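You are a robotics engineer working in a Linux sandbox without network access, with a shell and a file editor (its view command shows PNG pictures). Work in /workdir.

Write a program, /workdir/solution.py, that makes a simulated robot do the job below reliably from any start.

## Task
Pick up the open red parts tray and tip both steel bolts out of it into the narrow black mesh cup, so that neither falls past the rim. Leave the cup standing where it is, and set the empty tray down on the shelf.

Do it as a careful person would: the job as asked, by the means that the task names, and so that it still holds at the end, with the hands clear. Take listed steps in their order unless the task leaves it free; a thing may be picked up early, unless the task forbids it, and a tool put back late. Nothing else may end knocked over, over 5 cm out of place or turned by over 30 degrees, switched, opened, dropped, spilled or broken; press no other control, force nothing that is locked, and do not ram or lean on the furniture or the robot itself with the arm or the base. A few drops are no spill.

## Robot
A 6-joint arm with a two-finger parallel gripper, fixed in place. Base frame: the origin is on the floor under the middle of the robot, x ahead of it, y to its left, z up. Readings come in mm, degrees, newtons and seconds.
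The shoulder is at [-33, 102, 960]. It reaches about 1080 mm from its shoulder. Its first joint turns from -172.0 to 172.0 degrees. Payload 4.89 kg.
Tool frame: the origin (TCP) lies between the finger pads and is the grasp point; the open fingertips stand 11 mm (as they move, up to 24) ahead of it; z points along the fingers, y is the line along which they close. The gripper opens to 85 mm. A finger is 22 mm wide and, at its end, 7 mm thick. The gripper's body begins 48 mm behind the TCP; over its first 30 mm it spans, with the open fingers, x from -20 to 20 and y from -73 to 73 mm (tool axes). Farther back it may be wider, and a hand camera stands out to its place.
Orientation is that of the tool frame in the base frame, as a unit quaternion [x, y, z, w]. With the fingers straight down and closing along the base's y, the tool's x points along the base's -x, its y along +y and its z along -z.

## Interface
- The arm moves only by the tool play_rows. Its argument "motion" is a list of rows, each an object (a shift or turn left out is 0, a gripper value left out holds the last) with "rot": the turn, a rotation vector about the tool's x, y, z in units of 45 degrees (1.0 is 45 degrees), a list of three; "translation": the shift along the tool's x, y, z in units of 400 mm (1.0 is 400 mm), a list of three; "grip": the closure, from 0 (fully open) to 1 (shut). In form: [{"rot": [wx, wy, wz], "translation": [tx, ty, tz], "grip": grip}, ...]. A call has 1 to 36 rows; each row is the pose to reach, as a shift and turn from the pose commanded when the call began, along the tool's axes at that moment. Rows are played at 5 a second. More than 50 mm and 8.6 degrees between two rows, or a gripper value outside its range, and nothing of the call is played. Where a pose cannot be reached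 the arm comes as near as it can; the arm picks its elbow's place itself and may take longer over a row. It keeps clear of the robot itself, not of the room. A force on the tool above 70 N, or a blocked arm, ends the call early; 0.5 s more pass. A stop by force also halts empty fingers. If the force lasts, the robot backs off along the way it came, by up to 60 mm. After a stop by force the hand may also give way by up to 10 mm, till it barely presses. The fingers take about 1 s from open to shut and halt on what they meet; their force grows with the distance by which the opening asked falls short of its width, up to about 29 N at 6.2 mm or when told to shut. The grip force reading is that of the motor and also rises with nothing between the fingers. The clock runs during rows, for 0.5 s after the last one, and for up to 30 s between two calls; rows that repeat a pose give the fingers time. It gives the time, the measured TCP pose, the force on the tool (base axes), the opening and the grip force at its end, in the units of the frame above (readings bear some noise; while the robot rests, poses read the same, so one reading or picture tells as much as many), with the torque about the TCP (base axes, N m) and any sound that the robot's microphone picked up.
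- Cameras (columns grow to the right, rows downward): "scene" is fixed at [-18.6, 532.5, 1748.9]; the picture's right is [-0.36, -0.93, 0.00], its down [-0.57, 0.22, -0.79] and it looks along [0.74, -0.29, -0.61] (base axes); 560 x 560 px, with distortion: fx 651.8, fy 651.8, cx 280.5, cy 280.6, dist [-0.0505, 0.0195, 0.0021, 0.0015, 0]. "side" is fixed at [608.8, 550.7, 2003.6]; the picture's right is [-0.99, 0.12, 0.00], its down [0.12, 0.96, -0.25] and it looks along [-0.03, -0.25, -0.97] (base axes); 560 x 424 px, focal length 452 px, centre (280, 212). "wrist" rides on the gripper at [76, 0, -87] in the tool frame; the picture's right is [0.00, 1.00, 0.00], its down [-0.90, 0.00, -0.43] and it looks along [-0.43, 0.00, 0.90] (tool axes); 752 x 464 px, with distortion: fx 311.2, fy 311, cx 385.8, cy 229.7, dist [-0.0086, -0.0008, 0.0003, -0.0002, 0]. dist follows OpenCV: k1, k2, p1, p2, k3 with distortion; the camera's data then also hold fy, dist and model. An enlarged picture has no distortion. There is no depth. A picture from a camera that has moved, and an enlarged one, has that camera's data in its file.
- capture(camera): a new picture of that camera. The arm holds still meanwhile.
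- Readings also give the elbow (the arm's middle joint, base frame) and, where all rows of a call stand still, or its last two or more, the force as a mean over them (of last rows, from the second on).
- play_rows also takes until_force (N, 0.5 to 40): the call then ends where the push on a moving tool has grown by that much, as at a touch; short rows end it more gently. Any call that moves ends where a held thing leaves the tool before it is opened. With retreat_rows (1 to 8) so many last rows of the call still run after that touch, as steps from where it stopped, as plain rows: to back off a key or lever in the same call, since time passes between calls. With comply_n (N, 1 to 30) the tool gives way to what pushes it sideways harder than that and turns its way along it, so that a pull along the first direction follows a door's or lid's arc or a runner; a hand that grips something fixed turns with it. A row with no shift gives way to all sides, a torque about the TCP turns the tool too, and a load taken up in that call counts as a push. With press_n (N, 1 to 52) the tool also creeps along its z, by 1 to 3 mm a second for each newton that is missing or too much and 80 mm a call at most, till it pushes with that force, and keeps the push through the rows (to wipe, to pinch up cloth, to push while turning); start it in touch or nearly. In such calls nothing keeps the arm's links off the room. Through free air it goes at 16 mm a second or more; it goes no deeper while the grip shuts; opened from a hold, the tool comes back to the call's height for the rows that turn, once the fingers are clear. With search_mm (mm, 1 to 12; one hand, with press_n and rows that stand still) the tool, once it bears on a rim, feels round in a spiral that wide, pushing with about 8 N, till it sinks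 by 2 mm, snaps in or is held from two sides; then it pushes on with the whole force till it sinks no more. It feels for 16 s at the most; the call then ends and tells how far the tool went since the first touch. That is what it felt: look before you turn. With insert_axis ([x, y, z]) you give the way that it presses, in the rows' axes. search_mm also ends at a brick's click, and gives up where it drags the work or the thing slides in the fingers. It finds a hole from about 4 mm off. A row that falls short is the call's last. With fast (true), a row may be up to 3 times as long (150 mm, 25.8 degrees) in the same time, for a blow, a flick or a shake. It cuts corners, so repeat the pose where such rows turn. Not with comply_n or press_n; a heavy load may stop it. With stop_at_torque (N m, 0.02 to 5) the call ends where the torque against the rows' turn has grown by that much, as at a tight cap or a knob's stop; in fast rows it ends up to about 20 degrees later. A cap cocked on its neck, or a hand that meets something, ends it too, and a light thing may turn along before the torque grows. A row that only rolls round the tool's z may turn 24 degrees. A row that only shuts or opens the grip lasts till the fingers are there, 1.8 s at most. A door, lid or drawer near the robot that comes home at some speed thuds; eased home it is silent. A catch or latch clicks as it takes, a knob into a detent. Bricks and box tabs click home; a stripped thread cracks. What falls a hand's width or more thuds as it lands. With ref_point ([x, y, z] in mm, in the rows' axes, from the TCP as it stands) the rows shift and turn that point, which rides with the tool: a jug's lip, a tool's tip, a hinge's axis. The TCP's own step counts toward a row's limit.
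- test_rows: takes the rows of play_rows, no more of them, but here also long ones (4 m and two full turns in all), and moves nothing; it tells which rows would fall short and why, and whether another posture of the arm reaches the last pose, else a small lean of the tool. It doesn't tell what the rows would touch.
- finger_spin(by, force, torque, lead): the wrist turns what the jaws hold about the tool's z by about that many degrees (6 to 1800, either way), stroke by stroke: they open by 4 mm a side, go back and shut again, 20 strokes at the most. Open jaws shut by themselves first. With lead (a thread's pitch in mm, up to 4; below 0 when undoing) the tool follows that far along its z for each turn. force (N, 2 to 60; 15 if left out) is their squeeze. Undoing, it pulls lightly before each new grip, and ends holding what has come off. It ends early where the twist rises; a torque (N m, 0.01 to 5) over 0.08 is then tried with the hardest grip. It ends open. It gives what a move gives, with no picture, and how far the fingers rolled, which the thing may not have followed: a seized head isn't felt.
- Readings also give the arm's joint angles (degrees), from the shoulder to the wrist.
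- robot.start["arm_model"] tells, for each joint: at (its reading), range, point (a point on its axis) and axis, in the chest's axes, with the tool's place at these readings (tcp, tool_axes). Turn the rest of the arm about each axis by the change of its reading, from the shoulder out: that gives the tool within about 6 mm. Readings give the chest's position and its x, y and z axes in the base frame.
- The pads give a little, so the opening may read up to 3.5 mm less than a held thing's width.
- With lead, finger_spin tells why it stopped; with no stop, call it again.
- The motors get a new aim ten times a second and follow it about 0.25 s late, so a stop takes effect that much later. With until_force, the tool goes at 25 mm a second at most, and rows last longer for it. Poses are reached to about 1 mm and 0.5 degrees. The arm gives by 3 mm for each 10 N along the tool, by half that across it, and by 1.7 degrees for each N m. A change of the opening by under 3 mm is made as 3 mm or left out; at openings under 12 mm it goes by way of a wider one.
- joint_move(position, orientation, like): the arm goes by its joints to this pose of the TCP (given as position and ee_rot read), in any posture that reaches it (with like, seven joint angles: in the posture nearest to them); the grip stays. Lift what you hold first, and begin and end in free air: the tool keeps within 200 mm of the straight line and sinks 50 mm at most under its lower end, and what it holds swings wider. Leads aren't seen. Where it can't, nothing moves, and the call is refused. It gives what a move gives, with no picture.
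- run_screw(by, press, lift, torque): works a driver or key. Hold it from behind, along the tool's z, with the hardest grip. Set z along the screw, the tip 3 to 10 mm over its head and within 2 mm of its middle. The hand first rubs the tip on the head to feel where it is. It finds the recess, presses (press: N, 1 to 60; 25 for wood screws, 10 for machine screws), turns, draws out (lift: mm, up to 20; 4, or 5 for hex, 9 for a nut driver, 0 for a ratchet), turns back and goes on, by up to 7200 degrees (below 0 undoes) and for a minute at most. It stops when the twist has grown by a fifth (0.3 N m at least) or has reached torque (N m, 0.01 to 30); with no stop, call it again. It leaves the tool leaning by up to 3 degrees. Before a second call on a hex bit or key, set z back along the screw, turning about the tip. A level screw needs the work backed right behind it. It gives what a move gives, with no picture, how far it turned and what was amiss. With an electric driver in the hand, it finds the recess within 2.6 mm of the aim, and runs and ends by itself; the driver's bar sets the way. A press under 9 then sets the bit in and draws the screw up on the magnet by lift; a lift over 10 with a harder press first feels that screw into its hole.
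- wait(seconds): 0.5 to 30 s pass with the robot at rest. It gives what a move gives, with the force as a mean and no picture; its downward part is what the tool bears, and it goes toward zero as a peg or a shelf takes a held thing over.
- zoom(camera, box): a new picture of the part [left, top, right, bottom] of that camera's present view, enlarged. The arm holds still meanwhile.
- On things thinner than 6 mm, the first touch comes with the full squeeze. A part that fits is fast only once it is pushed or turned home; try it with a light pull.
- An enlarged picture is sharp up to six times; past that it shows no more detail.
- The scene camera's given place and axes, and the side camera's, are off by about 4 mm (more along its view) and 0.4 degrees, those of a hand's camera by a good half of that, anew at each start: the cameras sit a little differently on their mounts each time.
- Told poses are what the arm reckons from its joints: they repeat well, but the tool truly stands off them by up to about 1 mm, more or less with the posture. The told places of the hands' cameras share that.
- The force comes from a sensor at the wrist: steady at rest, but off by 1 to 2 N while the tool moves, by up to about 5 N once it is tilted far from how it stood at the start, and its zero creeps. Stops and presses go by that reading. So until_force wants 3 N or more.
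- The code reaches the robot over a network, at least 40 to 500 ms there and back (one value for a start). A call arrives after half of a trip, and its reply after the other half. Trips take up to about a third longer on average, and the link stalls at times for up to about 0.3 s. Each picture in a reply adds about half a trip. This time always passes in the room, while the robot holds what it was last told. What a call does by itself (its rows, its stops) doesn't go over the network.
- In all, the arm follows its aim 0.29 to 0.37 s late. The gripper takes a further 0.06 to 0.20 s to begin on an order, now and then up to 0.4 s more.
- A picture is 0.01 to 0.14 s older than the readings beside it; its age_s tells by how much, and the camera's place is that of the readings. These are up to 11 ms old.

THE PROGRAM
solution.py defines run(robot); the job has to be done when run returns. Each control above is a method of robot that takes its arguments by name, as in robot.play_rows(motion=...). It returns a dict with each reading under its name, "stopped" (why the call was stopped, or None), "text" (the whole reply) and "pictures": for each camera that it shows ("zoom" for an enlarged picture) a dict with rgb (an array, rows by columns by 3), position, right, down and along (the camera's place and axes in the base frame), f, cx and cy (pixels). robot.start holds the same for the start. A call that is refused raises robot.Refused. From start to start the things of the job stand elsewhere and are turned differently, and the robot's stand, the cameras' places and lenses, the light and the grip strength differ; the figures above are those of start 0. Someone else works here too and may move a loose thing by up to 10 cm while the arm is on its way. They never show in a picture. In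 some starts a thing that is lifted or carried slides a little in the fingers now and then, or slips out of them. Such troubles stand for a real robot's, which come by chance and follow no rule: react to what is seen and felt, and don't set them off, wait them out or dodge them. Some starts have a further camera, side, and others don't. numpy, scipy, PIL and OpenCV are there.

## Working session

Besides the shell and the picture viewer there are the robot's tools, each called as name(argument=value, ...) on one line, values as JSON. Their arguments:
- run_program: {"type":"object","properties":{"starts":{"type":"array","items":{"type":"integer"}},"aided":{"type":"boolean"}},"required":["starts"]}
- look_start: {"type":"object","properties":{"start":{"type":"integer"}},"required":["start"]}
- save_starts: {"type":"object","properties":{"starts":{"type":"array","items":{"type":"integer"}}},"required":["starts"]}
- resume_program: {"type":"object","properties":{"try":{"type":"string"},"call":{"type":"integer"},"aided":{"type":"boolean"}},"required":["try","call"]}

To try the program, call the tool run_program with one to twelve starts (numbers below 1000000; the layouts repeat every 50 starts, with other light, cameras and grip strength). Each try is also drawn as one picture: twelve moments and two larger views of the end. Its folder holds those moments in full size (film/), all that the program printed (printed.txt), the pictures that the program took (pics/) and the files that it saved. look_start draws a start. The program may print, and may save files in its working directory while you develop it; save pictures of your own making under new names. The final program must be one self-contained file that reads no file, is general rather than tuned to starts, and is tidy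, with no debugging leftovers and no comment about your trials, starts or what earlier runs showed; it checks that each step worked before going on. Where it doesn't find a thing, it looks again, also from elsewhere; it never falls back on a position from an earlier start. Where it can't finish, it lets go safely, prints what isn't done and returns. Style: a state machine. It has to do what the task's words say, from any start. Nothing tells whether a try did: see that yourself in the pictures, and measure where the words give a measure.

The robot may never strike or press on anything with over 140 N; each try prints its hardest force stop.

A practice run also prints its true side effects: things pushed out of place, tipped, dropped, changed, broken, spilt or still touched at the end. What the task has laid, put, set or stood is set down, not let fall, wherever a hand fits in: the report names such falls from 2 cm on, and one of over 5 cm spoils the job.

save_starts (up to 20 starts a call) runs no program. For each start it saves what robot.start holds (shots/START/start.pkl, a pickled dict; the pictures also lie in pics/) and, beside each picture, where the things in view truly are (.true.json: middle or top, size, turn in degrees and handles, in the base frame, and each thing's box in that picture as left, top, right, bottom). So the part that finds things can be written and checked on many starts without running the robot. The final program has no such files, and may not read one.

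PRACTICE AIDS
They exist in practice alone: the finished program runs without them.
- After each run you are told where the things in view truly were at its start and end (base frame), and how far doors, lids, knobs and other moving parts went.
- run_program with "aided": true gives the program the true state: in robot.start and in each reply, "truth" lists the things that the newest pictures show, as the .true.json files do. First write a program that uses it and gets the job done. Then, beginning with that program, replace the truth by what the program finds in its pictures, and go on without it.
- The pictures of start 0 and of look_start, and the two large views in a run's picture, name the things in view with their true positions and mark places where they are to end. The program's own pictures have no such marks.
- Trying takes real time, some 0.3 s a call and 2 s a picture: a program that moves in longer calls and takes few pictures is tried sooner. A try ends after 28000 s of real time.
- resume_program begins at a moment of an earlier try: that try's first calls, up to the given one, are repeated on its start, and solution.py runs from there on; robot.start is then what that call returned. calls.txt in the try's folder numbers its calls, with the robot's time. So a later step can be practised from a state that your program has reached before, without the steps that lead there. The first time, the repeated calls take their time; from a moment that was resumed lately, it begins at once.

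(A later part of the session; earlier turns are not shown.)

```bash
cd /workdir; ls; ls dev; wc -l dev/*.py; cat dev/p0_head.py
```

```text
dev
pics
runs
shots
solution.py
start0
dip.py
exp1.py
exp2.py
fitshape.py
p0_head.py
p1_arm.py
p2_plan.py
p3_see.py
plandbg.py
planrand.py
plantest.py
rig.py
truthroom.py
   23 dev/dip.py
   42 dev/exp1.py
   17 dev/exp2.py
   52 dev/fitshape.py
   98 dev/p0_head.py
  112 dev/p1_arm.py
  197 dev/p2_plan.py
  145 dev/p3_see.py
   26 dev/plandbg.py
   21 dev/planrand.py
   18 dev/plantest.py
   19 dev/rig.py
    9 dev/truthroom.py
  779 total
"""Tip two bolts out of a red parts tray into a mesh cup, then set the tray down.

Lengths are in mm and angles in degrees. Poses are 4 x 4 matrices in the base frame.
The tray's own frame has its origin under the middle of its floor, x along its length,
y toward its high back wall and z up.
"""
import itertools
from dataclasses import dataclass

import cv2
import numpy as np
from scipy import ndimage
from scipy.optimize import least_squares
from scipy.spatial import ConvexHull
from scipy.spatial.transform import Rotation

# The things of the job.
TRAY_HALF_LENGTH, TRAY_HALF_WIDTH, TRAY_HEIGHT = 57.5, 42.4, 52.4
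TRAY_FRONT_HEIGHT, TRAY_KNEE, TRAY_WALL = 29.5, -14.7, 2.5
TRAY = np.array([[side * x, y, z] for side in (-1, 1) for x, y, z in (
    (TRAY_HALF_LENGTH, TRAY_HALF_WIDTH, TRAY_HEIGHT),
    (TRAY_HALF_LENGTH, TRAY_KNEE, TRAY_HEIGHT),
    (TRAY_HALF_LENGTH, -TRAY_HALF_WIDTH, TRAY_FRONT_HEIGHT),
    (TRAY_HALF_LENGTH, TRAY_HALF_WIDTH, TRAY_FRONT_HEIGHT),
    (55.0, 41.0, 0.0),
    (55.0, -40.7, 0.0))])
TRAY_FACES = np.unique(ConvexHull(TRAY).equations.round(4), axis=0)
CUP_RADIUS, CUP_MOUTH, CUP_HEIGHT = 40.0, 36.0, 98.0
SHELF_DEPTH = 260.0
UP = np.array([0.0, 0.0, 1.0])


# ---------------------------------------------------------------- geometry

def turn(axis, degrees):
    """Rotation matrices about the x, y or z axis (0, 1, 2), for any array of angles."""
    angle = np.radians(np.asarray(degrees, float))
    i, j = (axis + 1) % 3, (axis + 2) % 3
    matrix = np.zeros(angle.shape + (3, 3))
    matrix[..., axis, axis] = 1
    matrix[..., i, i] = matrix[..., j, j] = np.cos(angle)
    matrix[..., j, i], matrix[..., i, j] = np.sin(angle), -np.sin(angle)
    return matrix


def frame(rotation, position):
    rotation, position = np.asarray(rotation, float), np.asarray(position, float)
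    pose = np.zeros(np.broadcast_shapes(rotation.shape[:-2], position.shape[:-1]) + (4, 4))
    pose[..., :3, :3], pose[..., :3, 3], pose[..., 3, 3] = rotation, position, 1
    return pose


def shifted(pose, by):
    return frame(pose[..., :3, :3], pose[..., :3, 3] + by)


def place(pose, points):
    """Points given in a pose's own frame, in the frame that holds the pose."""
    return points @ np.swapaxes(pose[..., :3, :3], -1, -2) + pose[..., None, :3, 3]


def nudge(change):
    """The pose for a shift (first three values) and a rotation vector (last three)."""
    return frame(Rotation.from_rotvec(change[3:], degrees=True).as_matrix(), change[:3])


def difference(start, end):
    """Shift and rotation vector from one pose to another, along the first one's axes."""
    step = np.linalg.inv(start) @ end
    return np.r_[step[:3, 3], Rotation.from_matrix(step[:3, :3]).as_rotvec(degrees=True)]


def heading(pose):
    return np.degrees(np.arctan2(pose[..., 1, 0], pose[..., 0, 0]))


def wrap(degrees):
    return (degrees + 180) % 360 - 180


def norm(vectors):
    return np.linalg.norm(vectors, axis=-1)


def circle(radius, count):
    angle = np.arange(count) * 2 * np.pi / count
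    return radius * np.stack([np.cos(angle), np.sin(angle), 0 * angle], 1)


def subdivide(poses, step, angle):
    """The path through the poses, without the first, in steps of at most that size."""
    path = []
    for start, end in zip(poses, poses[1:]):
        change = difference(start, end)
        count = int(np.ceil(max(norm(change[:3]) / step, norm(change[3:]) / angle, 1e-3)))
        path += [start @ nudge(change * (k + 1) / count) for k in range(count)]
    return path
```

```bash
cd /workdir; cat dev/p1_arm.py; cat dev/p2_plan.py
```

```text
# ---------------------------------------------------------------- the arm and the room

# Balls (x, y, z, radius) that wrap the nearly shut hand, its camera and the last link.
HAND = np.array(
    [[sx * x, sy * y, z, r] for sx in (-1, 1) for sy in (-1, 1) for x, y, z, r in (
        (5, 16, 17, 8), (5, 16, -2, 9), (5, 35, -17, 11), (7, 46, -38, 12), (6, 55, -58, 14))]
    + [[0, 0, -58, 24], [80, 0, -93, 24], [52, 0, -108, 20], [-47, 0, -96, 25], [-40, 0, -170, 20]]
    + [[0, 0, z, 43] for z in (-105, -140, -180, -220, -265)], float)
LINK_RADIUS = 50.0


class Arm:
    """Closed-form kinematics of the arm with its elbow up, from the robot's own model."""

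    def __init__(self, start):
        model, used = start["arm_model"], [0, 1, 3, 4, 5, 6]
        axes, origin = np.array(start["chest axes"]), np.array(start["chest position"])
        points = np.array(model["point"])[used] @ axes + origin
        across, out = np.array(model["axis"])[[1, 5]] @ axes
        self.limits = np.array(model["range"])[used]
        self.base = points[0]
        self.upper, self.fore = (norm(np.cross(points[k + 1] - points[k], across)) for k in (1, 2))
        self.offset = (points[4] - points[0]) @ across
        self.wrist = (points[4] - points[5]) @ out
        tcp = np.array(model["tcp"]) @ axes + origin
        self.hand = norm(np.cross(tcp - points[4], out))

    def solve(self, tool):
        """Joint angles, spare reach, and points on the wrist and forearm for tool poses."""
        x, z = tool[..., :3, 0], tool[..., :3, 2]
        centre = tool[..., :3, 3] - self.hand * z - self.base
        q1 = np.arctan2(centre[..., 1], centre[..., 0]) - np.arcsin(
            self.offset / np.maximum(norm(centre[..., :2]), self.offset))
        radial = np.stack([np.cos(q1), np.sin(q1), 0 * q1], -1)
        across = np.cross(UP, radial)
        q5 = np.arccos(np.clip((z * across).sum(-1), -1, 1))
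        out = np.cross(z, across) / np.maximum(np.sin(q5), 1e-6)[..., None]
        knuckle = centre - self.wrist * out
        r, h = (knuckle * radial).sum(-1), knuckle[..., 2]
        span = np.hypot(r, h)
        q3 = np.arccos(np.clip(
            (span ** 2 - self.upper ** 2 - self.fore ** 2) / (2 * self.upper * self.fore), -1, 1))
        q2 = np.arctan2(r, h) - np.arctan2(
            self.fore * np.sin(q3), self.upper + self.fore * np.cos(q3))
        q4 = q2 + q3 + np.pi / 2 - np.arctan2((out * radial).sum(-1), out[..., 2])
        q4 = (q4 + np.radians(76)) % (2 * np.pi) - np.radians(76)
        q6 = np.arctan2(-(x * np.cross(z, out)).sum(-1), -(x * out).sum(-1))
        elbow = self.upper * (np.sin(q2)[..., None] * radial + np.cos(q2)[..., None] * UP)
        forearm_end = knuckle - self.offset * across
        links = [centre - 50 * out, knuckle - 20 * out, knuckle - 70 * across,
                 forearm_end - 15 * across]
        links += [forearm_end + part * (elbow - forearm_end) for part in (0.15, 0.3, 0.5)]
        return (np.degrees(np.stack([q1, q2, q3, q4, q5, q6], -1)),
                self.upper + self.fore - span, np.stack(links, -2) + self.base)

    def pose(self, joints):
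        q1, q2, q3, q4, q5, q6 = np.moveaxis(np.asarray(joints, float), -1, 0)
        swing = turn(2, q1)
        upper, fore, last = (swing @ turn(1, angle) for angle in (q2, q2 + q3, q2 + q3 - q4))
        rotation = last @ turn(0, 90 - q5) @ turn(1, 180) @ turn(2, q6)
        position = (self.base + self.upper * upper[..., 2] + self.fore * fore[..., 2]
                    + self.offset * swing[..., 1] + self.wrist * last[..., 0]
                    + self.hand * rotation[..., 2])
        return frame(rotation, position)


class Room:
    """The shelf, the wall behind it and the clutter on it."""

    CELL, TOP = 6.0, 330.0

    def __init__(self, level, inward, front, wall, middle):
        self.level, self.inward, self.front, self.wall = level, inward, front, wall
        self.along = np.cross(inward, UP)
        self.axes = np.array([self.along, inward, UP])
        self.corner = np.array([middle @ self.along - 700, front - 120, level])
        self.shape = (int(1400 / self.CELL), int((wall - front + 120) / self.CELL) + 1,
                      int(self.TOP / self.CELL))
        self.distance = np.full(self.shape, self.TOP)

    def cells(self):
        index = np.stack(np.meshgrid(*map(np.arange, self.shape), indexing="ij"), -1)
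        return ((index + 0.5) * self.CELL + self.corner) @ self.axes

    def fill(self, occupied):
        """Take these cells, and all below them, as clutter."""
        solid = np.maximum.accumulate(occupied[..., ::-1], -1)[..., ::-1]
        if solid.any():
            self.distance = (ndimage.distance_transform_edt(~solid) - 0.5) * self.CELL

    def to_clutter(self, points):
        index = (points @ self.axes.T - self.corner) / self.CELL - 0.5
        inside = np.clip(index, 0, np.array(self.shape) - 1)
        near = ndimage.map_coordinates(self.distance, np.moveaxis(inside, -1, 0), order=1)
        return np.hypot(near, norm(index - inside) * self.CELL)

    def to_wall(self, points):
        return self.wall - points @ self.inward

    def to_surface(self, points):
        """Height over the shelf, or over the space kept for the machine in front of it."""
        ahead = self.front - points @ self.inward
        return points[..., 2] - self.level - np.clip(0.6 * (ahead - 20), 0, 25)


def to_cup(points, cup):
    beside = norm(points[..., :2] - cup[:2]) - CUP_RADIUS
    above = points[..., 2] - cup[2] - CUP_HEIGHT
    return np.hypot(np.maximum(beside, 0), np.maximum(above, 0)) + np.minimum(
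        np.maximum(beside, above), 0)


# ---------------------------------------------------------------- planning

GRIP_HEIGHT = 49.0
FIRST_LIFT = 25.0
WALL_GAP, RIM_GAP = 7.0, 4.5
ENTRY_TILT = 55.0
SPILL_TILT = {-1: 80.0, 1: 95.0}
LAST_TILT = {-1: 120.0, 1: 122.0}
RIM = np.concatenate([circle(radius, 72) for radius in (CUP_MOUTH, CUP_RADIUS)])
TRAY_POINTS = np.unique(np.array(
    [(a + b) / 2 for a in TRAY for b in TRAY if (abs(a - b) < 3).sum() >= 2]).round(), axis=0)


@dataclass
class Corner:
    """A corner of the tray: end is the sign of its x, side that of its y."""
    end: int
    side: int

    @property
    def lip(self):
        height = TRAY_HEIGHT if self.side > 0 else TRAY_FRONT_HEIGHT
        return np.array([self.end * TRAY_HALF_LENGTH, self.side * TRAY_HALF_WIDTH, height])

    @property
    def bearing(self):
        """The direction, in the tray's frame, in which the bolts run."""
        slant = 45.0 if self.side > 0 else 50.0
        return self.side * (slant if self.end > 0 else 180 - slant)

    def tipped(self, tilts):
        """The tray's rotations when it pours from this corner along the base's x."""
        return turn(1, tilts) @ turn(2, -self.bearing)

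    def aim(self, tilts):
        """Where the lip belongs: ahead of and to the left of the middle of the cup."""
        if self.side > 0:
            return np.interp(tilts, [90, 130], [-6, -10]), 0 * tilts
        return np.interp(tilts, [90, 130], [-6, -12]), 0 * tilts


@dataclass
class Grasp:
    """The tool's pose in the tray's frame, and the corners that it leaves free to pour from."""
    tool: np.ndarray
    corners: list


@dataclass
class Plan:
    cost: float
    grasp: Grasp
    corner: Corner
    bearing: float
    carry: np.ndarray


def wall_grasps():
    """Pinches on the three high walls, with the hand leaning in the wall's plane."""
    back, side = TRAY_HALF_WIDTH - TRAY_WALL / 2, TRAY_HALF_LENGTH - TRAY_WALL / 2
    grasps = []
    for camera, lean in itertools.product((0, 180), (-50, -40, -30, -15, 0, 15, 30, 40, 50)):
        pitch = turn(1, 180 + lean) @ turn(2, camera)
        grasps.append(Grasp(frame(pitch, [0, back, GRIP_HEIGHT]), [Corner(-1, -1), Corner(1, -1)]))
        for end in (-1, 1):
            spot = [end * side, 12 - max(0, lean) / 5, GRIP_HEIGHT]
            grasps.append(Grasp(frame(turn(2, 90) @ pitch, spot), [Corner(-end, -1), Corner(-end, 1)]))
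    return grasps


def shortfall(value, least, ample):
    """0 where a margin is ample, 1 where it is the least that will do, steep beyond."""
    part = np.maximum(ample - value, 0) / (ample - least)
    return part ** 2 + 100 * (part > 1)


class Planner:
    """Rates and chooses paths. A cost of 100 or more means that a path can't be used."""

    def __init__(self, arm, room, cup):
        self.arm, self.room, self.cup = arm, room, cup

    def tool_cost(self, tool):
        """The cost of tool paths, whose poses run along the last axis before the matrices."""
        room = self.room
        joints, reach, links = self.arm.solve(tool)
        balls = np.concatenate([place(tool, HAND[:, :3]), links], -2)
        radii = np.r_[HAND[:, 3], np.full(links.shape[-2], LINK_RADIUS)]
        gap = np.minimum.reduce([room.to_wall(balls), room.to_surface(balls),
                                 room.to_clutter(balls), to_cup(balls, self.cup)]) - radii
        small = radii < 20
        own = norm(balls[..., :len(HAND) - 2, None, :] - links[..., None, 3:, :])
        own = (own - HAND[:-2, 3:] - LINK_RADIUS).min((-1, -2))
        spare = np.minimum(joints - self.arm.limits[:, 0], self.arm.limits[:, 1] - joints).min(-1)
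        cost = (shortfall(gap[..., small].min(-1), 3, 20) + shortfall(gap[..., ~small].min(-1), 6, 45)
                + shortfall(own, 5, 30) + shortfall(spare, 3, 15) + shortfall(reach, 6, 35)
                + shortfall(90 - abs(joints[..., 4] - 90), 14, 35))
        jump = abs(np.diff(joints, axis=-2)).max((-1, -2), initial=0) > 70
        return cost.max(-1) + 100 * jump

    def tray_gap(self, tray, mind_cup=True):
        points = place(tray, TRAY_POINTS)
        gap = np.minimum(self.room.to_wall(points), self.room.to_clutter(points))
        return (np.minimum(gap, to_cup(points, self.cup)) if mind_cup else gap).min(-1)

    def stand_off(self, tray, grip, gap):
        """How far trays have to move off the wall to clear it and to stay within reach."""
        room, tool = self.room, tray @ grip
        push = np.maximum.reduce([
            gap - room.to_wall(place(tray, TRAY)).min(-1), np.zeros(tray.shape[:-2]),
            (HAND[:, 3] + 20 - room.to_wall(place(tool, HAND[:, :3]))).max(-1)])
        for _ in range(3):
            _, reach, links = self.arm.solve(shifted(tool, -push[..., None] * room.inward))
            push += np.maximum.reduce([1.2 * (22 - reach), 0 * push,
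                                       LINK_RADIUS + 25 - room.to_wall(links).min(-1)])
        return push

    def pour(self, grip, corner, bearings, tilts):
        """Tray poses (bearing by tilt) for a pour, and how far each is kept from its aim."""
        swing = turn(2, np.asarray(bearings, float)[:, None])
        rotation = swing @ corner.tipped(tilts)
        ahead, left = corner.aim(tilts)
        lip = (self.cup + (CUP_HEIGHT + np.interp(tilts, [60, 110], [25, -5]))[:, None] * UP
               + ahead[:, None] * swing[..., 0] + left[:, None] * swing[..., 1])
        tray = frame(rotation, lip - rotation @ corner.lip)
        push = self.stand_off(tray, grip, WALL_GAP)
        tray = shifted(tray, -push[..., None] * self.room.inward)
        lift = np.maximum(self.rim_lift(tray), np.interp(tilts, [60, 85], [5, -10]))
        return shifted(tray, lift[..., None] * UP), push

    def rim_lift(self, tray):
        """How far trays have to rise to stay clear of the cup's rim."""
        normals = TRAY_FACES[:, :3] @ np.swapaxes(tray[..., :3, :3], -1, -2)
        rim = self.cup + CUP_HEIGHT * UP + RIM - tray[..., None, :3, 3]
        outside = rim @ np.swapaxes(normals, -1, -2) + TRAY_FACES[:, 3] - RIM_GAP
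        slope = np.where(abs(normals[..., 2]) < 1e-6, 1e-6, normals[..., 2])[..., None, :]
        leaves = np.where(slope < 0, outside / slope, np.inf).min(-1)
        enters = np.where(slope > 0, outside / slope, -np.inf).max(-1)
        return np.where(enters <= leaves, leaves, -np.inf).max(-1)

    def pour_cost(self, grip, corner, bearings):
        tilts = np.r_[ENTRY_TILT, 68, np.linspace(SPILL_TILT[corner.side], LAST_TILT[corner.side], 5)]
        trays, push = self.pour(grip, corner, bearings, tilts)
        astray = np.maximum(push[:, 2] - 16, push[:, 3:].max(-1))
        cost = (self.tool_cost(trays @ grip) + 4 * shortfall(-astray, -16, 0)
                + shortfall(self.tray_gap(trays, mind_cup=False).min(-1), 3, 6))
        return cost, trays[:, 0]

    def carry(self, grip, start, end, corner, bearing, tilt):
        """The best path from a level tray pose to one tipped toward a bearing, and its cost."""
        room, parts, middle = self.room, np.linspace(0, 1, 15), TRAY_HEIGHT / 2 * UP
        first, last = place(start, middle[None])[0], place(end, middle[None])[0]
        toward = np.sign((last - first) @ room.along) * room.along
        outset = heading(start) + corner.bearing
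        short = wrap(bearing - outset)
        crossings, lengths = [], []
        for forward, aside, haste, spin in itertools.product(
                (0, 40, 90), (0, 60), (0.4, 1, 2.5), (short, short - np.copysign(360, short))):
            via = first - forward * room.inward + aside * toward
            progress = np.minimum(parts * haste, 1) if haste > 1 else parts ** (1 / haste)
            rotation = turn(2, outset + spin * parts) @ corner.tipped(tilt * progress)
            crossings.append(frame(rotation, via + parts[:, None] * (last - via) - rotation @ middle))
            lengths.append(abs(spin) / 400 + (forward + aside) / 600)
        cross = np.array(crossings)[:, :-1]
        lowest = place(cross, TRAY)[..., 2].min(-1, keepdims=True)
        cross = shifted(cross, (self.cup[2] + CUP_HEIGHT + 16 - lowest) * UP)
        cross = shifted(cross, -self.stand_off(cross, grip, 15)[..., None] * room.inward)
        rise = shifted(start, np.arange(4)[:, None] / 4 * (cross[:, :1, :3, 3] - start[:3, 3]))
        paths = np.concatenate([rise, cross, np.tile(end, (len(cross), 1, 1, 1))], 1)
        gap = self.tray_gap(paths[:, :-1])
        overhang = (room.front - place(paths, middle[None])[..., 0, :] @ room.inward).max(-1)
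        cost = (self.tool_cost(paths @ grip) + lengths + shortfall(-overhang, -100, 40)
                + shortfall(gap[:, :4].min(-1) - np.minimum(gap[:, 0], 8), -2, 0)
                + shortfall(gap[:, 4:].min(-1), 6, 14))
        return cost.min(), paths[cost.argmin()]

    def plan(self, grasps, tray, held=False):
        """The cheapest grasp, carry and pour for a tray that rests, or is held, at this pose."""
        start = tray if held else shifted(tray, FIRST_LIFT * UP)
        bearings, options = np.arange(0, 360, 10.0), []
        for grasp in grasps:
            descent = shifted(tray @ grasp.tool, np.array([[0], [35], [70]]) * UP)
            first = 0 if held else self.tool_cost(descent)
            for corner in grasp.corners if first < 100 else []:
                costs, ends = self.pour_cost(grasp.tool, corner, bearings)
                options += [(first + cost, grasp, corner, bearing, end)
                            for cost, bearing, end in zip(costs, bearings, ends) if cost < 100]
        best = None
        for cost, grasp, corner, bearing, end in sorted(options, key=lambda option: option[0])[:150]:
            if best and cost >= best.cost:
                break
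            extra, path = self.carry(grasp.tool, start, end, corner, bearing, ENTRY_TILT)
            if extra < 100 and (not best or cost + extra < best.cost):
                best = Plan(cost + extra, grasp, corner, bearing, path)
        return best
```

```bash
cd /workdir; cat dev/p3_see.py; cat dev/rig.py; cat dev/fitshape.py; cat /tmp/a.py
```

```text
# ---------------------------------------------------------------- seeing

CUP = np.concatenate([circle(CUP_RADIUS - 0.3, 32) + z * UP for z in (1.0, CUP_HEIGHT - 2)])
MOUNT_ERROR = {"wrist": np.array([2.5, 2.5, 4, 0.25, 0.25, 0.25]),
               "scene": np.array([4, 4, 8, 0.4, 0.4, 0.4]),
               "side": np.array([4, 4, 8, 0.4, 0.4, 0.4])}


class View:
    """A picture, with maps of how red and how dark it is, and its camera.

    mounts holds, for each camera, the estimate of how far it sits off its told pose.
    """

    def __init__(self, camera, picture, mounts):
        self.camera, self.mounts = camera, mounts
        self.told = frame(np.array([picture[k] for k in ("right", "down", "along")]).T,
                          picture["position"])
        self.focal = np.array([picture["f"], picture.get("fy", picture["f"])])
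        self.centre = np.array([picture["cx"], picture["cy"]])
        self.lens = picture.get("dist", np.zeros(5))
        self.rgb = cv2.GaussianBlur(picture["rgb"].astype(np.float32), (0, 0), 0.7) + 4
        red, green = self.rgb[..., 0], self.rgb[..., 1]
        self.red = np.clip(((red - green) / (red + green) - 0.17) / 0.2, 0, 1)
        self.dark = np.clip(np.log(np.percentile(red, 80) / red) / 1.3, 0, 1)
        self.clear = np.ones_like(red)

    def pose(self, mount=None):
        return self.told @ nudge(self.mounts[self.camera] if mount is None else mount)

    def project(self, points, mount=None):
        pose = self.pose(mount)
        local = (points - pose[:3, 3]) @ pose[:3, :3]
        x, y = np.moveaxis(np.clip(local[..., :2] / np.maximum(local[..., 2:], 1), -2, 2), -1, 0)
        k1, k2, p1, p2, k3 = self.lens
        r2 = np.minimum(x * x + y * y, 2.5)
        gain = 1 + r2 * (k1 + r2 * (k2 + r2 * k3))
        bent = np.stack([x * gain + 2 * p1 * x * y + p2 * (r2 + 2 * x * x),
                         y * gain + 2 * p2 * x * y + p1 * (r2 + 2 * y * y)], -1)
        return bent * self.focal + self.centre

    def on_plane(self, pixels, height):
        """Where the rays through these pixels meet a level plane."""
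        matrix = np.array([[self.focal[0], 0, self.centre[0]], [0, self.focal[1], self.centre[1]],
                           [0, 0, 1]])
        flat = cv2.undistortPoints(np.float64(pixels).reshape(-1, 1, 2), matrix, self.lens)[:, 0]
        pose = self.pose()
        rays = np.c_[flat, np.ones(len(flat))] @ pose[:3, :3].T
        return pose[:3, 3] + rays * (height - pose[2, 3]) / np.minimum(rays[:, 2:], -0.05)

    def scale(self, points):
        """Pixels per mm at these points."""
        return self.focal[0] / np.maximum((points - self.told[:3, 3]) @ self.told[:3, 2], 30)

    @staticmethod
    def sample(image, pixels):
        return ndimage.map_coordinates(image, [pixels[..., 1], pixels[..., 0]], order=1)

    def paint(self, image, points, value, grow=0):
        """Fill the outline of a convex thing in a map."""
        hull = cv2.convexHull(self.project(points).round().astype(np.int32))
        cv2.fillConvexPoly(image, hull, value)
        if grow:
            cv2.polylines(image, [hull], True, value, int(2 * grow + 1))

    def hide_balls(self, centres, radii):
        """Mark what lies behind these parts of the robot as not seen."""
        ahead = (centres - self.told[:3, 3]) @ self.told[:3, 2] > radii
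        for pixel, radius in zip(self.project(centres[ahead]), (radii * self.scale(centres))[ahead]):
            cv2.circle(self.clear, tuple(int(v) for v in pixel), int(radius), 0, -1)


def outline_contrast(view, image, things, margin):
    """How much higher a map is just inside than just outside the outlines of convex things.

    Also gives the part of each outline that is in sight.
    """
    pixels = view.project(things)
    extreme = (pixels @ circle(1, 20)[:, :2].T).argmax(-2)
    hull = np.take_along_axis(pixels, extreme[..., None], -2)
    edge = np.roll(hull, -1, -2) - hull
    length = norm(edge)[..., None]
    out = edge[..., ::-1] * [1, -1] / np.maximum(length, 1e-6)
    out = (out * margin * view.scale(things.mean(-2))[..., None, None])[..., None, :]
    points = hull[..., None, :] + np.array([[0.15], [0.5], [0.85]]) * edge[..., None, :]
    weight = length * view.sample(view.clear, points + out) * view.sample(view.clear, points - out)
    contrast = view.sample(image, points - out) - view.sample(image, points + out)
    seen = weight.sum((-1, -2))
    return (contrast * weight).sum((-1, -2)) / (seen + 1e-6), seen / (3 * length.sum((-1, -2)) + 1e-6)


def tray_score(view, trays, margin):
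    """How well trays at these poses explain a picture. Bright lettering speaks against one."""
    contrast, seen = outline_contrast(view, view.red, place(trays, TRAY), margin)
    grid = np.array(list(itertools.product(np.linspace(-40, 40, 9), np.linspace(-22, 22, 5), [42])))
    pale = np.clip(1 - view.red - 2.5 * view.dark, 0, 1) * view.clear
    lettering = view.sample(pale, view.project(place(trays, grid))).mean(-1)
    return (contrast - 2.5 * lettering) * np.minimum(seen / 0.7, 1)


def cup_score(view, cups):
    """How well cups at these places explain a picture: dark foot, dark rim, bright round them."""
    def darkness(points):
        pixels = view.project(cups[..., None, :] + points)
        weight = view.sample(view.clear, pixels)
        value = (view.sample(view.dark * (1 - view.red), pixels) * weight).sum(-1)
        return value / (weight.sum(-1) + 1e-6), weight.mean(-1)

    foot, foot_seen = darkness(np.r_[circle(33, 16), circle(15, 6)] + 4 * UP)
    rim, rim_seen = darkness(circle(38, 24) + (CUP_HEIGHT - 3) * UP)
    about = (darkness(circle(47, 24) + (CUP_HEIGHT - 3) * UP)[0] + darkness(circle(48, 24) + 4 * UP)[0]) / 2
    outline, _ = outline_contrast(view, view.dark, cups[..., None, :] + CUP[::2] * [0.95, 0.95, 1], 2)
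    wide, _ = outline_contrast(view, view.dark, cups[..., None, :] + CUP[::2] * [1.04, 1.04, 1], 4)
    return ((foot + rim - 2 * about + wide + 0 * outline) / 2) * np.minimum((foot_seen + rim_seen) / 1.4, 1)


def spots(view, mask, height, spacing):
    """Points of a level plane, on a grid, that show in a mask."""
    pixels = np.argwhere(mask & (view.clear > 0))[:, ::-1]
    if not len(pixels):
        return np.zeros((0, 3))
    points = view.on_plane(pixels, height)
    points = points[(norm(points[:, :2]) < 1300) & (abs(points[:, 2] - height) < 1)]
    return np.c_[np.unique((points[:, :2] / spacing).round(), axis=0) * spacing,
                 np.zeros(len(np.unique((points[:, :2] / spacing).round(), axis=0)))] + height * UP


def filled(view, mask, place_, radius):
    """The pixels round which a mask is mostly set, out to that many mm."""
    size = int(2 * radius * view.scale(place_)) | 1
    return cv2.blur(np.float32(mask), (size, size))


def guess_trays(view, level):
    """Likely tray poses in one picture, the best first, with their scores."""
    places = spots(view, view.red > 0.5, level + 30, 6)
    around = view.sample(view.red, view.project(places[:, None] + circle(30, 12))).mean(-1)
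    beyond = view.sample(view.red, view.project(places[:, None] + circle(85, 12))).mean(-1)
    places = places[np.argsort(beyond - around)[:300]] - 30 * UP
    if not len(places):
        return []
    trays = frame(turn(2, np.arange(0, 360, 12.0))[:, None], places).reshape(-1, 4, 4)
    scores = tray_score(view, trays, 5)
    return list(zip(scores, trays))

def pose_of(r): return frame(Rotation.from_quat(r['ee_rot']).as_matrix(), r['position'])
class Rig:
    def __init__(s,robot): s.robot=robot; s.r=robot.start; s.arm=Arm(robot.start)
    @property
    def pose(s): return pose_of(s.r)
    def play(s,path,grip=None,**kw):
        for k in range(0,len(path),36):
            rows=[]
            for p in path[k:k+36]:
                d=difference(s.pose,p); row={'translation':(d[:3]/400).tolist(),'rot':(d[3:]/45).tolist()}
                if grip is not None: row['grip']=grip
                rows.append(row)
            s.r=s.robot.play_rows(motion=rows,**kw)
            if s.r['stopped']: print('STOP',s.r['stopped']); return
    def go(s,poses,step=30,ang=7,**kw): s.play(subdivide([s.pose]+list(poses),step,ang),**kw)
    def swing(s,T,**kw):
        q0=s.arm.solve(s.pose)[0]; q1=s.arm.solve(T)[0]
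        s.go(s.arm.pose(np.linspace(q0,q1,int(abs(q1-q0).max()/6)+2)[1:]),45,8,**kw)
import pickle, numpy as np, cv2
from scipy.optimize import least_squares
from scipy.spatial.transform import Rotation as Rot
from scipy.ndimage import map_coordinates
def proj(p,X,c):
    M=np.array([p['right'],p['down'],p['along']])
    d=Rot.from_rotvec(np.radians(c[3:])).apply((X-p['position'])@M.T-c[:3])
    return np.stack([p['cx']+p['f']*d[:,0]/d[:,2],p['cy']+p['f']*d[:,1]/d[:,2]],-1)
def verts(s):
    L,W,H,hf,ky,bl,bw,fl,fw=s
    return np.array([[sx*a,b,c] for sx in (-1,1) for a,b,c in ((L,W,H),(L,ky,H),(fl,-fw,hf),(L,W,hf),(bl,bw,0),(bl,-bw,0))])
def red(rgb):
    f=rgb.astype(np.float32)+4
    return (f[...,0]-f[...,1])/(f[...,0]+f[...,1])
runs=[('runs/003_start2',[628,369,918,7]),('runs/003_start9',[665,362,918,-113])]
V=[[v for v in pickle.load(open(r+'/views.pkl','rb'))[2:] if 'dist' not in v] for r,_ in runs]
x0=np.r_[[57.5,42.5,52,29,-17,54,39,57.5,42.5],runs[0][1],np.zeros(6),runs[1][1],np.zeros(6)]
def world(x,k):
    p=x[9+10*k:13+10*k]; return Rot.from_euler('z',p[3],degrees=True).apply(verts(x[:9]))+p[:3], x[13+10*k:19+10*k]
x=x0.copy()
for rng in (20,10,5,4):
    obs=[]
    for k in range(2):
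        for v in V[k]:
            X,c=world(x,k); u=proj(v,X,c); h=cv2.convexHull(u.astype(np.float32),returnPoints=False)[:,0]; R=cv2.GaussianBlur(red(v['rgb']),(0,0),0.8)
            for a,b in zip(h,np.roll(h,-1)):
                e=u[b]-u[a]; l=np.linalg.norm(e); n=np.array([e[1],-e[0]])/l
                if n@(u[a]-u.mean(0))<0: n=-n
                for t in np.arange(6,l-6,6)/l:
                    q=u[a]+t*e; ss=np.arange(-rng,rng+.1,.25); pts=q+ss[:,None]*n
                    if pts.min()<2 or pts[:,0].max()>750 or pts[:,1].max()>456: continue
                    pr=map_coordinates(R,[pts[:,1],pts[:,0]],order=1); g=pr[:-4]-pr[4:]; i=g.argmax()
                    if g[i]>0.05: obs.append((k,id(v),a,b,t,*pts[i+2],*n))
    obs=np.array(obs)
    def res(x):
        out=[]
        for k in range(2):
            X,c=world(x,k)
            for v in V[k]:
                o=obs[obs[:,1]==id(v)]; u=proj(v,X,c); q=u[o[:,2].astype(int)]*(1-o[:,4:5])+u[o[:,3].astype(int)]*o[:,4:5]
                out.append(((q-o[:,5:7])*o[:,7:9]).sum(1))
            out.append(c/np.array([2,2,2,.25,.25,.25]))
        return np.concatenate(out)
    r=least_squares(res,x,loss='soft_l1',f_scale=0.7); x=r.x
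    print(len(obs),np.median(abs(r.fun)),np.round(x,1))
ims=[]
for k in range(2):
    for v in V[k][:2]:
        X,c=world(x,k); im=v['rgb'][...,::-1].copy()
        for u in proj(v,X,c): cv2.circle(im,tuple(np.round(u).astype(int)),2,(255,255,0),-1)
        ims.append(im)
cv2.imwrite('/tmp/t.png',np.vstack([np.hstack(ims[:2]),np.hstack(ims[2:])]))
import pickle,json,time
exec(''.join(open(f'/workdir/dev/{n}.py').read() for n in ('p0_head','p1_arm','p3_see')))
for i in range(20):
    st=pickle.load(open(f'/workdir/shots/{i}/start.pkl','rb'))
    th={t['name']:t for t in json.load(open(f'/workdir/shots/{i}/pics/000_scene.true.json'))['things']}
    mounts={k:np.zeros(6) for k in MOUNT_ERROR}; v=View('scene',st['pictures']['scene'],mounts); t0=time.time()
    tt=np.array(th['red parts tray']['centre'])-26*UP; tc=np.array(th['pen pot']['centre'])-49*UP
    G=[];C=[]
    for lv in range(720,1121,50):
        g=guess_trays(v,lv); G+=[(s,T,norm(v.project(T[:3,3])-v.project(tt))<15) for s,T in g]
        P=spots(v,v.dark*(1-v.red)>0.7,lv+4,4)-4*UP
        k=v.sample(v.dark,v.project(P[:,None]+circle(28,8))).mean(-1)-v.sample(v.dark,v.project(P[:,None]+circle(55,12))).mean(-1)
        P=P[np.argsort(-k)[:1500]]; s=cup_score(v,P); C+=list(zip(s,P,norm(v.project(P)-v.project(tc))<15))
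    b=max(G,key=lambda x:x[0]); o=max([x for x in G if not x[2]],key=lambda x:x[0])
    c=max(C,key=lambda x:x[0]); oc=max([x for x in C if not x[2]],key=lambda x:x[0])
    print(i,'tray %.2f'%b[0],(b[1][:3,3]-tt).round(),round(wrap(heading(b[1])-th['red parts tray']['yaw'])),'other %.2f'%o[0],'| cup %.2f'%c[0],(c[1]-tc).round(),'other %.2f'%oc[0],oc[1].round(),round(time.time()-t0,1))
```

View /workdir/start0/pics/000_scene.png

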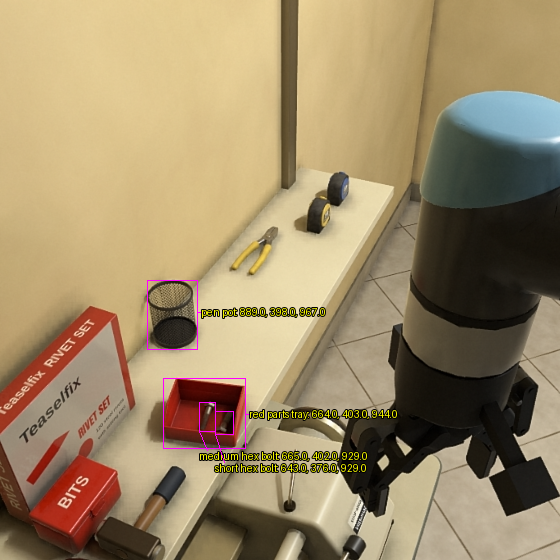

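View /workdir/start0/pics/000_wrist.png

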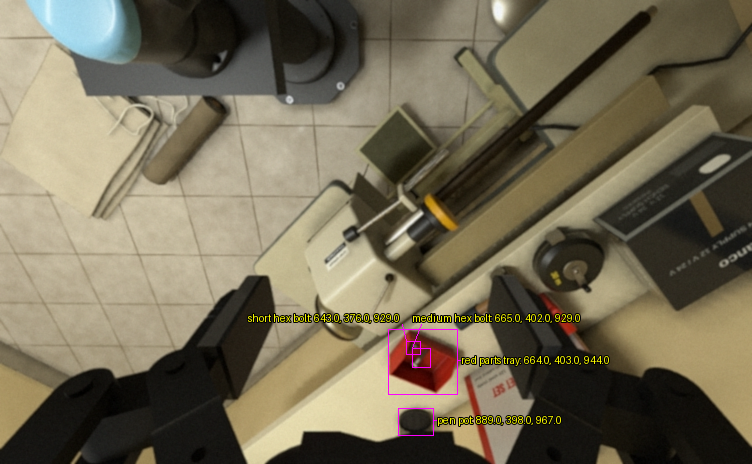

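```bash
cd /workdir; cat dev/exp1.py dev/exp2.py; cat dev/truthroom.py; ls runs; cat /tmp/tile.py; cat /tmp/ortho.py; cat shots/0/pics/000_scene.true.json | head -c 1800
```

```text
def pose_of(r): return frame(Rotation.from_quat(r['ee_rot']).as_matrix(), r['position'])
class Rig:
    def __init__(s,robot): s.robot=robot; s.r=robot.start; s.arm=Arm(robot.start)
    @property
    def pose(s): return pose_of(s.r)
    def play(s,path,grip=None,**kw):
        for k in range(0,len(path),36):
            rows=[]
            for p in path[k:k+36]:
                d=difference(s.pose,p); row={'translation':(d[:3]/400).tolist(),'rot':(d[3:]/45).tolist()}
                if grip is not None: row['grip']=grip
                rows.append(row)
            s.r=s.robot.play_rows(motion=rows,**kw)
            if s.r['stopped']: print('STOP',s.r['stopped']); return
    def go(s,poses,step=30,ang=7,**kw): s.play(subdivide([s.pose]+list(poses),step,ang),**kw)
    def swing(s,T,**kw):
        q0=s.arm.solve(s.pose)[0]; q1=s.arm.solve(T)[0]
        s.go(s.arm.pose(np.linspace(q0,q1,int(abs(q1-q0).max()/6)+2)[1:]),45,8,**kw)
def run(robot):
    rig=Rig(robot); T={t['name']:t for t in robot.start['truth']}
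    t=T['red parts tray']; tray=frame(turn(2,t['yaw']),[*t['centre'][:2],918]); cup=np.array([*T['pen pot']['centre'][:2],918.])
    rig.swing(frame(turn(1,180),[620,330,1250]))
    r=robot.capture(camera='wrist'); riv=[t for t in r['truth'] if t['name']=='rivet set box'][0]['centre']
    room=truth_room(riv); P=Planner(rig.arm,room,cup); plan=P.plan(wall_grasps(),tray); g=plan.grasp.tool
    print(plan.cost,plan.corner,plan.bearing,g.round(2))
    G=tray@g
    rig.swing(shifted(G,150*UP),grip=0.74); rig.go([shifted(G,40*UP)]); robot.capture(camera='wrist'); rig.go([G],10); print(rig.r['width'],rig.r['force'])
    robot.capture(camera='wrist')
    rig.play([G]*3,grip=1.0); print(rig.r['width'],rig.r['force'],rig.r['finger_force'])
    rig.go([shifted(G,25*UP)],8); print(rig.r['width'],rig.r['force'],rig.r['torque'],rig.r['finger_force']); robot.capture(camera='wrist')
    rig.go(plan.carry[1:]@g,20,6); robot.capture(camera='wrist')
    tilts=np.arange(0,136,2.5); trays=P.pour(g,plan.corner,[plan.bearing],tilts)[0][0]
    for k in range(2,len(tilts),2):
        rig.play(list(trays[k-1:k+1]@g))
        r=rig.r
        if k%6==0 or k>34: r=robot.capture(camera='wrist')
        inv=np.linalg.inv(rig.pose@np.linalg.inv(g))
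        print(tilts[k],rig.r['width'],rig.r['force'],rig.r.get('sound'),[(t['name'][:5],place(inv,np.array([t['centre']]))[0].round().tolist()) for t in r['truth'] if 'bolt' in t['name'] or 'tray' in t['name']])
    robot.capture(camera='scene')
    rig.go(trays[::-1][::3]@g,25,8); rig.go(plan.carry[::-1]@g,25,7); rig.go([shifted(G,5*UP)],10); rig.go([shifted(G,-4*UP)],3,until_force=4); print(rig.r['text'])
    rig.play([rig.pose]*2,grip=0.74); rig.go([shifted(G,120*UP)])
import pickle
def proj(p,X):
    d=np.asarray(X,float)-p['position']; z=d@p['along']
    return np.array([p['cx']+p['f']*(d@p['right'])/z,p['cy']+p['f']*(d@p['down'])/z])
def run(robot):
    rig=Rig(robot); out=[]; sc=robot.start['pictures']['scene']
    def z(X,h):
        u=np.clip(proj(sc,X),h,560-h); r=robot.zoom(camera='scene',box=[int(u[0]-h),int(u[1]-h),int(u[0]+h),int(u[1]+h)])
        out.append((r['pictures']['zoom'],rig.pose))
    z([450,300,920],90)
    v=np.array([600,250,1150])-sc['position']; az=np.degrees(np.arctan2(v[1],v[0])); el=np.degrees(np.arctan2(-v[2],norm(v[:2])))
    for spin in (0,90):
        T=frame(turn(2,az)@turn(1,el*0.9)@turn(2,-az+spin+az-90)@turn(1,180),[560,200,1120])
        rig.swing(T,grip=0.74); z(place(T,np.array([[0,0,-70.]]))[0],70)
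    r=robot.capture(camera='scene'); out.append((r['pictures']['scene'],rig.pose))
    r=robot.capture(camera='side'); out.append((r['pictures']['side'],rig.pose))
    pickle.dump(out,open('views.pkl','wb'))

def truth_room(rivet):
    n=np.array([1,1,0])/2**.5; a=np.cross(n,UP); rivet=np.array(rivet,float)
    wall=rivet@n+45; room=Room(918.,n,wall-260,wall,rivet+250*a)
    C=(room.cells()-rivet*[1,1,0]-918*UP)@room.axes.T
    occ=np.zeros(room.shape,bool)
    for c,s in (((0,0),(250,50,200)),((-82,-68),(110,75,46)),((-39,-165),(154,96,34)),((-202,-150),(120,120,64)),((440,-33),(173,40,16)),((753,-105),(80,40,66)),((-420,-90),(230,200,130))):
        occ|=(abs(C[...,0]-c[0])<s[0]/2)&(abs(C[...,1]-c[1])<s[1]/2)&(C[...,2]<s[2])
    room.fill(occ); return room
002_start1
003_start2
003_start9
004_start1
005_start18
import sys, cv2, numpy as np
out=sys.argv[1]; nc=int(sys.argv[2]); H=int(sys.argv[3]); fs=sys.argv[4:]
ims=[]
for f in fs:
    im=cv2.imread(f); s=H/im.shape[0]; im=cv2.resize(im,None,fx=s,fy=s,interpolation=cv2.INTER_AREA if s<1 else cv2.INTER_CUBIC)[:H]
    cv2.putText(im,'/'.join(f.replace('/pics','').split('/')[-2:])[:-4],(3,14),0,0.45,(255,0,255),1); ims.append(im)
W=max(i.shape[1] for i in ims)
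ims=[cv2.copyMakeBorder(i,0,H-i.shape[0],0,W-i.shape[1],0) for i in ims]
while len(ims)%nc: ims.append(ims[0]*0)
cv2.imwrite(out,np.vstack([np.hstack(ims[k:k+nc]) for k in range(0,len(ims),nc)]))
import pickle, numpy as np, cv2
def proj(p,X):
    d=X-p['position']; z=d@p['along']; x=d@p['right']/z; y=d@p['down']/z
    if 'dist' in p:
        k1,k2,p1,p2,k3=p['dist']; r=x*x+y*y; g=1+k1*r+k2*r*r
        x,y=x*g+2*p1*x*y+p2*(r+2*x*x), y*g+p1*(r+2*y*y)+2*p2*x*y
    return np.stack([p['cx']+p['f']*x,p['cy']+p.get('fy',p['f'])*y],-1)
a,s=np.meshgrid(np.arange(-700,900,2.),np.arange(1050,400,-2.))
X=np.stack([(a+s)*.7071,(s-a)*.7071,a*0+918],-1)
ims=[]
for i in [0,1,2,4,5,6,8,12,16,18,19,11]:
    st=pickle.load(open(f'shots/{i}/start.pkl','rb')); p=st['pictures']['side']
    u=proj(p,X).astype(np.float32); im=cv2.remap(p['rgb'][...,::-1].copy(),u[...,0],u[...,1],cv2.INTER_LINEAR)
    for v in (600,700,800,900,1000): cv2.line(im,(0,(1050-v)//2),(800,(1050-v)//2),(255,0,0),1); cv2.putText(im,str(v),(0,(1050-v)//2),0,.4,(255,0,255))
    cv2.line(im,(350,0),(350,400),(255,0,0),1); cv2.putText(im,str(i),(700,30),0,1,(255,0,255),2)
    ims.append(im)
cv2.imwrite('/tmp/o.png',np.vstack([np.hstack(ims[k:k+2]) for k in range(0,12,2)]))
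{"time_s": 0.0, "things": [{"name": "red parts tray", "centre": [664.0, 403.0, 944.0], "size": [115.0, 85.0, 52.0], "yaw": -120.0, "tilt": 0, "foot_top_z": [918.0, 970.0], "box": [163, 378, 245, 448]}, {"name": "pen pot", "centre": [889.0, 398.0, 967.0], "size": [80.0, 80.0, 98.0], "yaw": -33.0, "tilt": 0, "foot_top_z": [918.0, 1016.0], "box": [147, 280, 197, 349]}, {"name": "medium hex bolt", "centre": [665.0, 402.0, 929.0], "size": [19.0, 19.0, 51.0], "yaw": -123.0, "tilt": 96, "foot_top_z": [918.0, 941.0], "box": [199, 402, 215, 431]}, {"name": "short hex bolt", "centre": [643.0, 376.0, 929.0], "size": [19.0, 19.0, 47.0], "yaw": 54.0, "tilt": 96, "foot_top_z": [918.0, 941.0], "box": [215, 411, 233, 434]}]}
```

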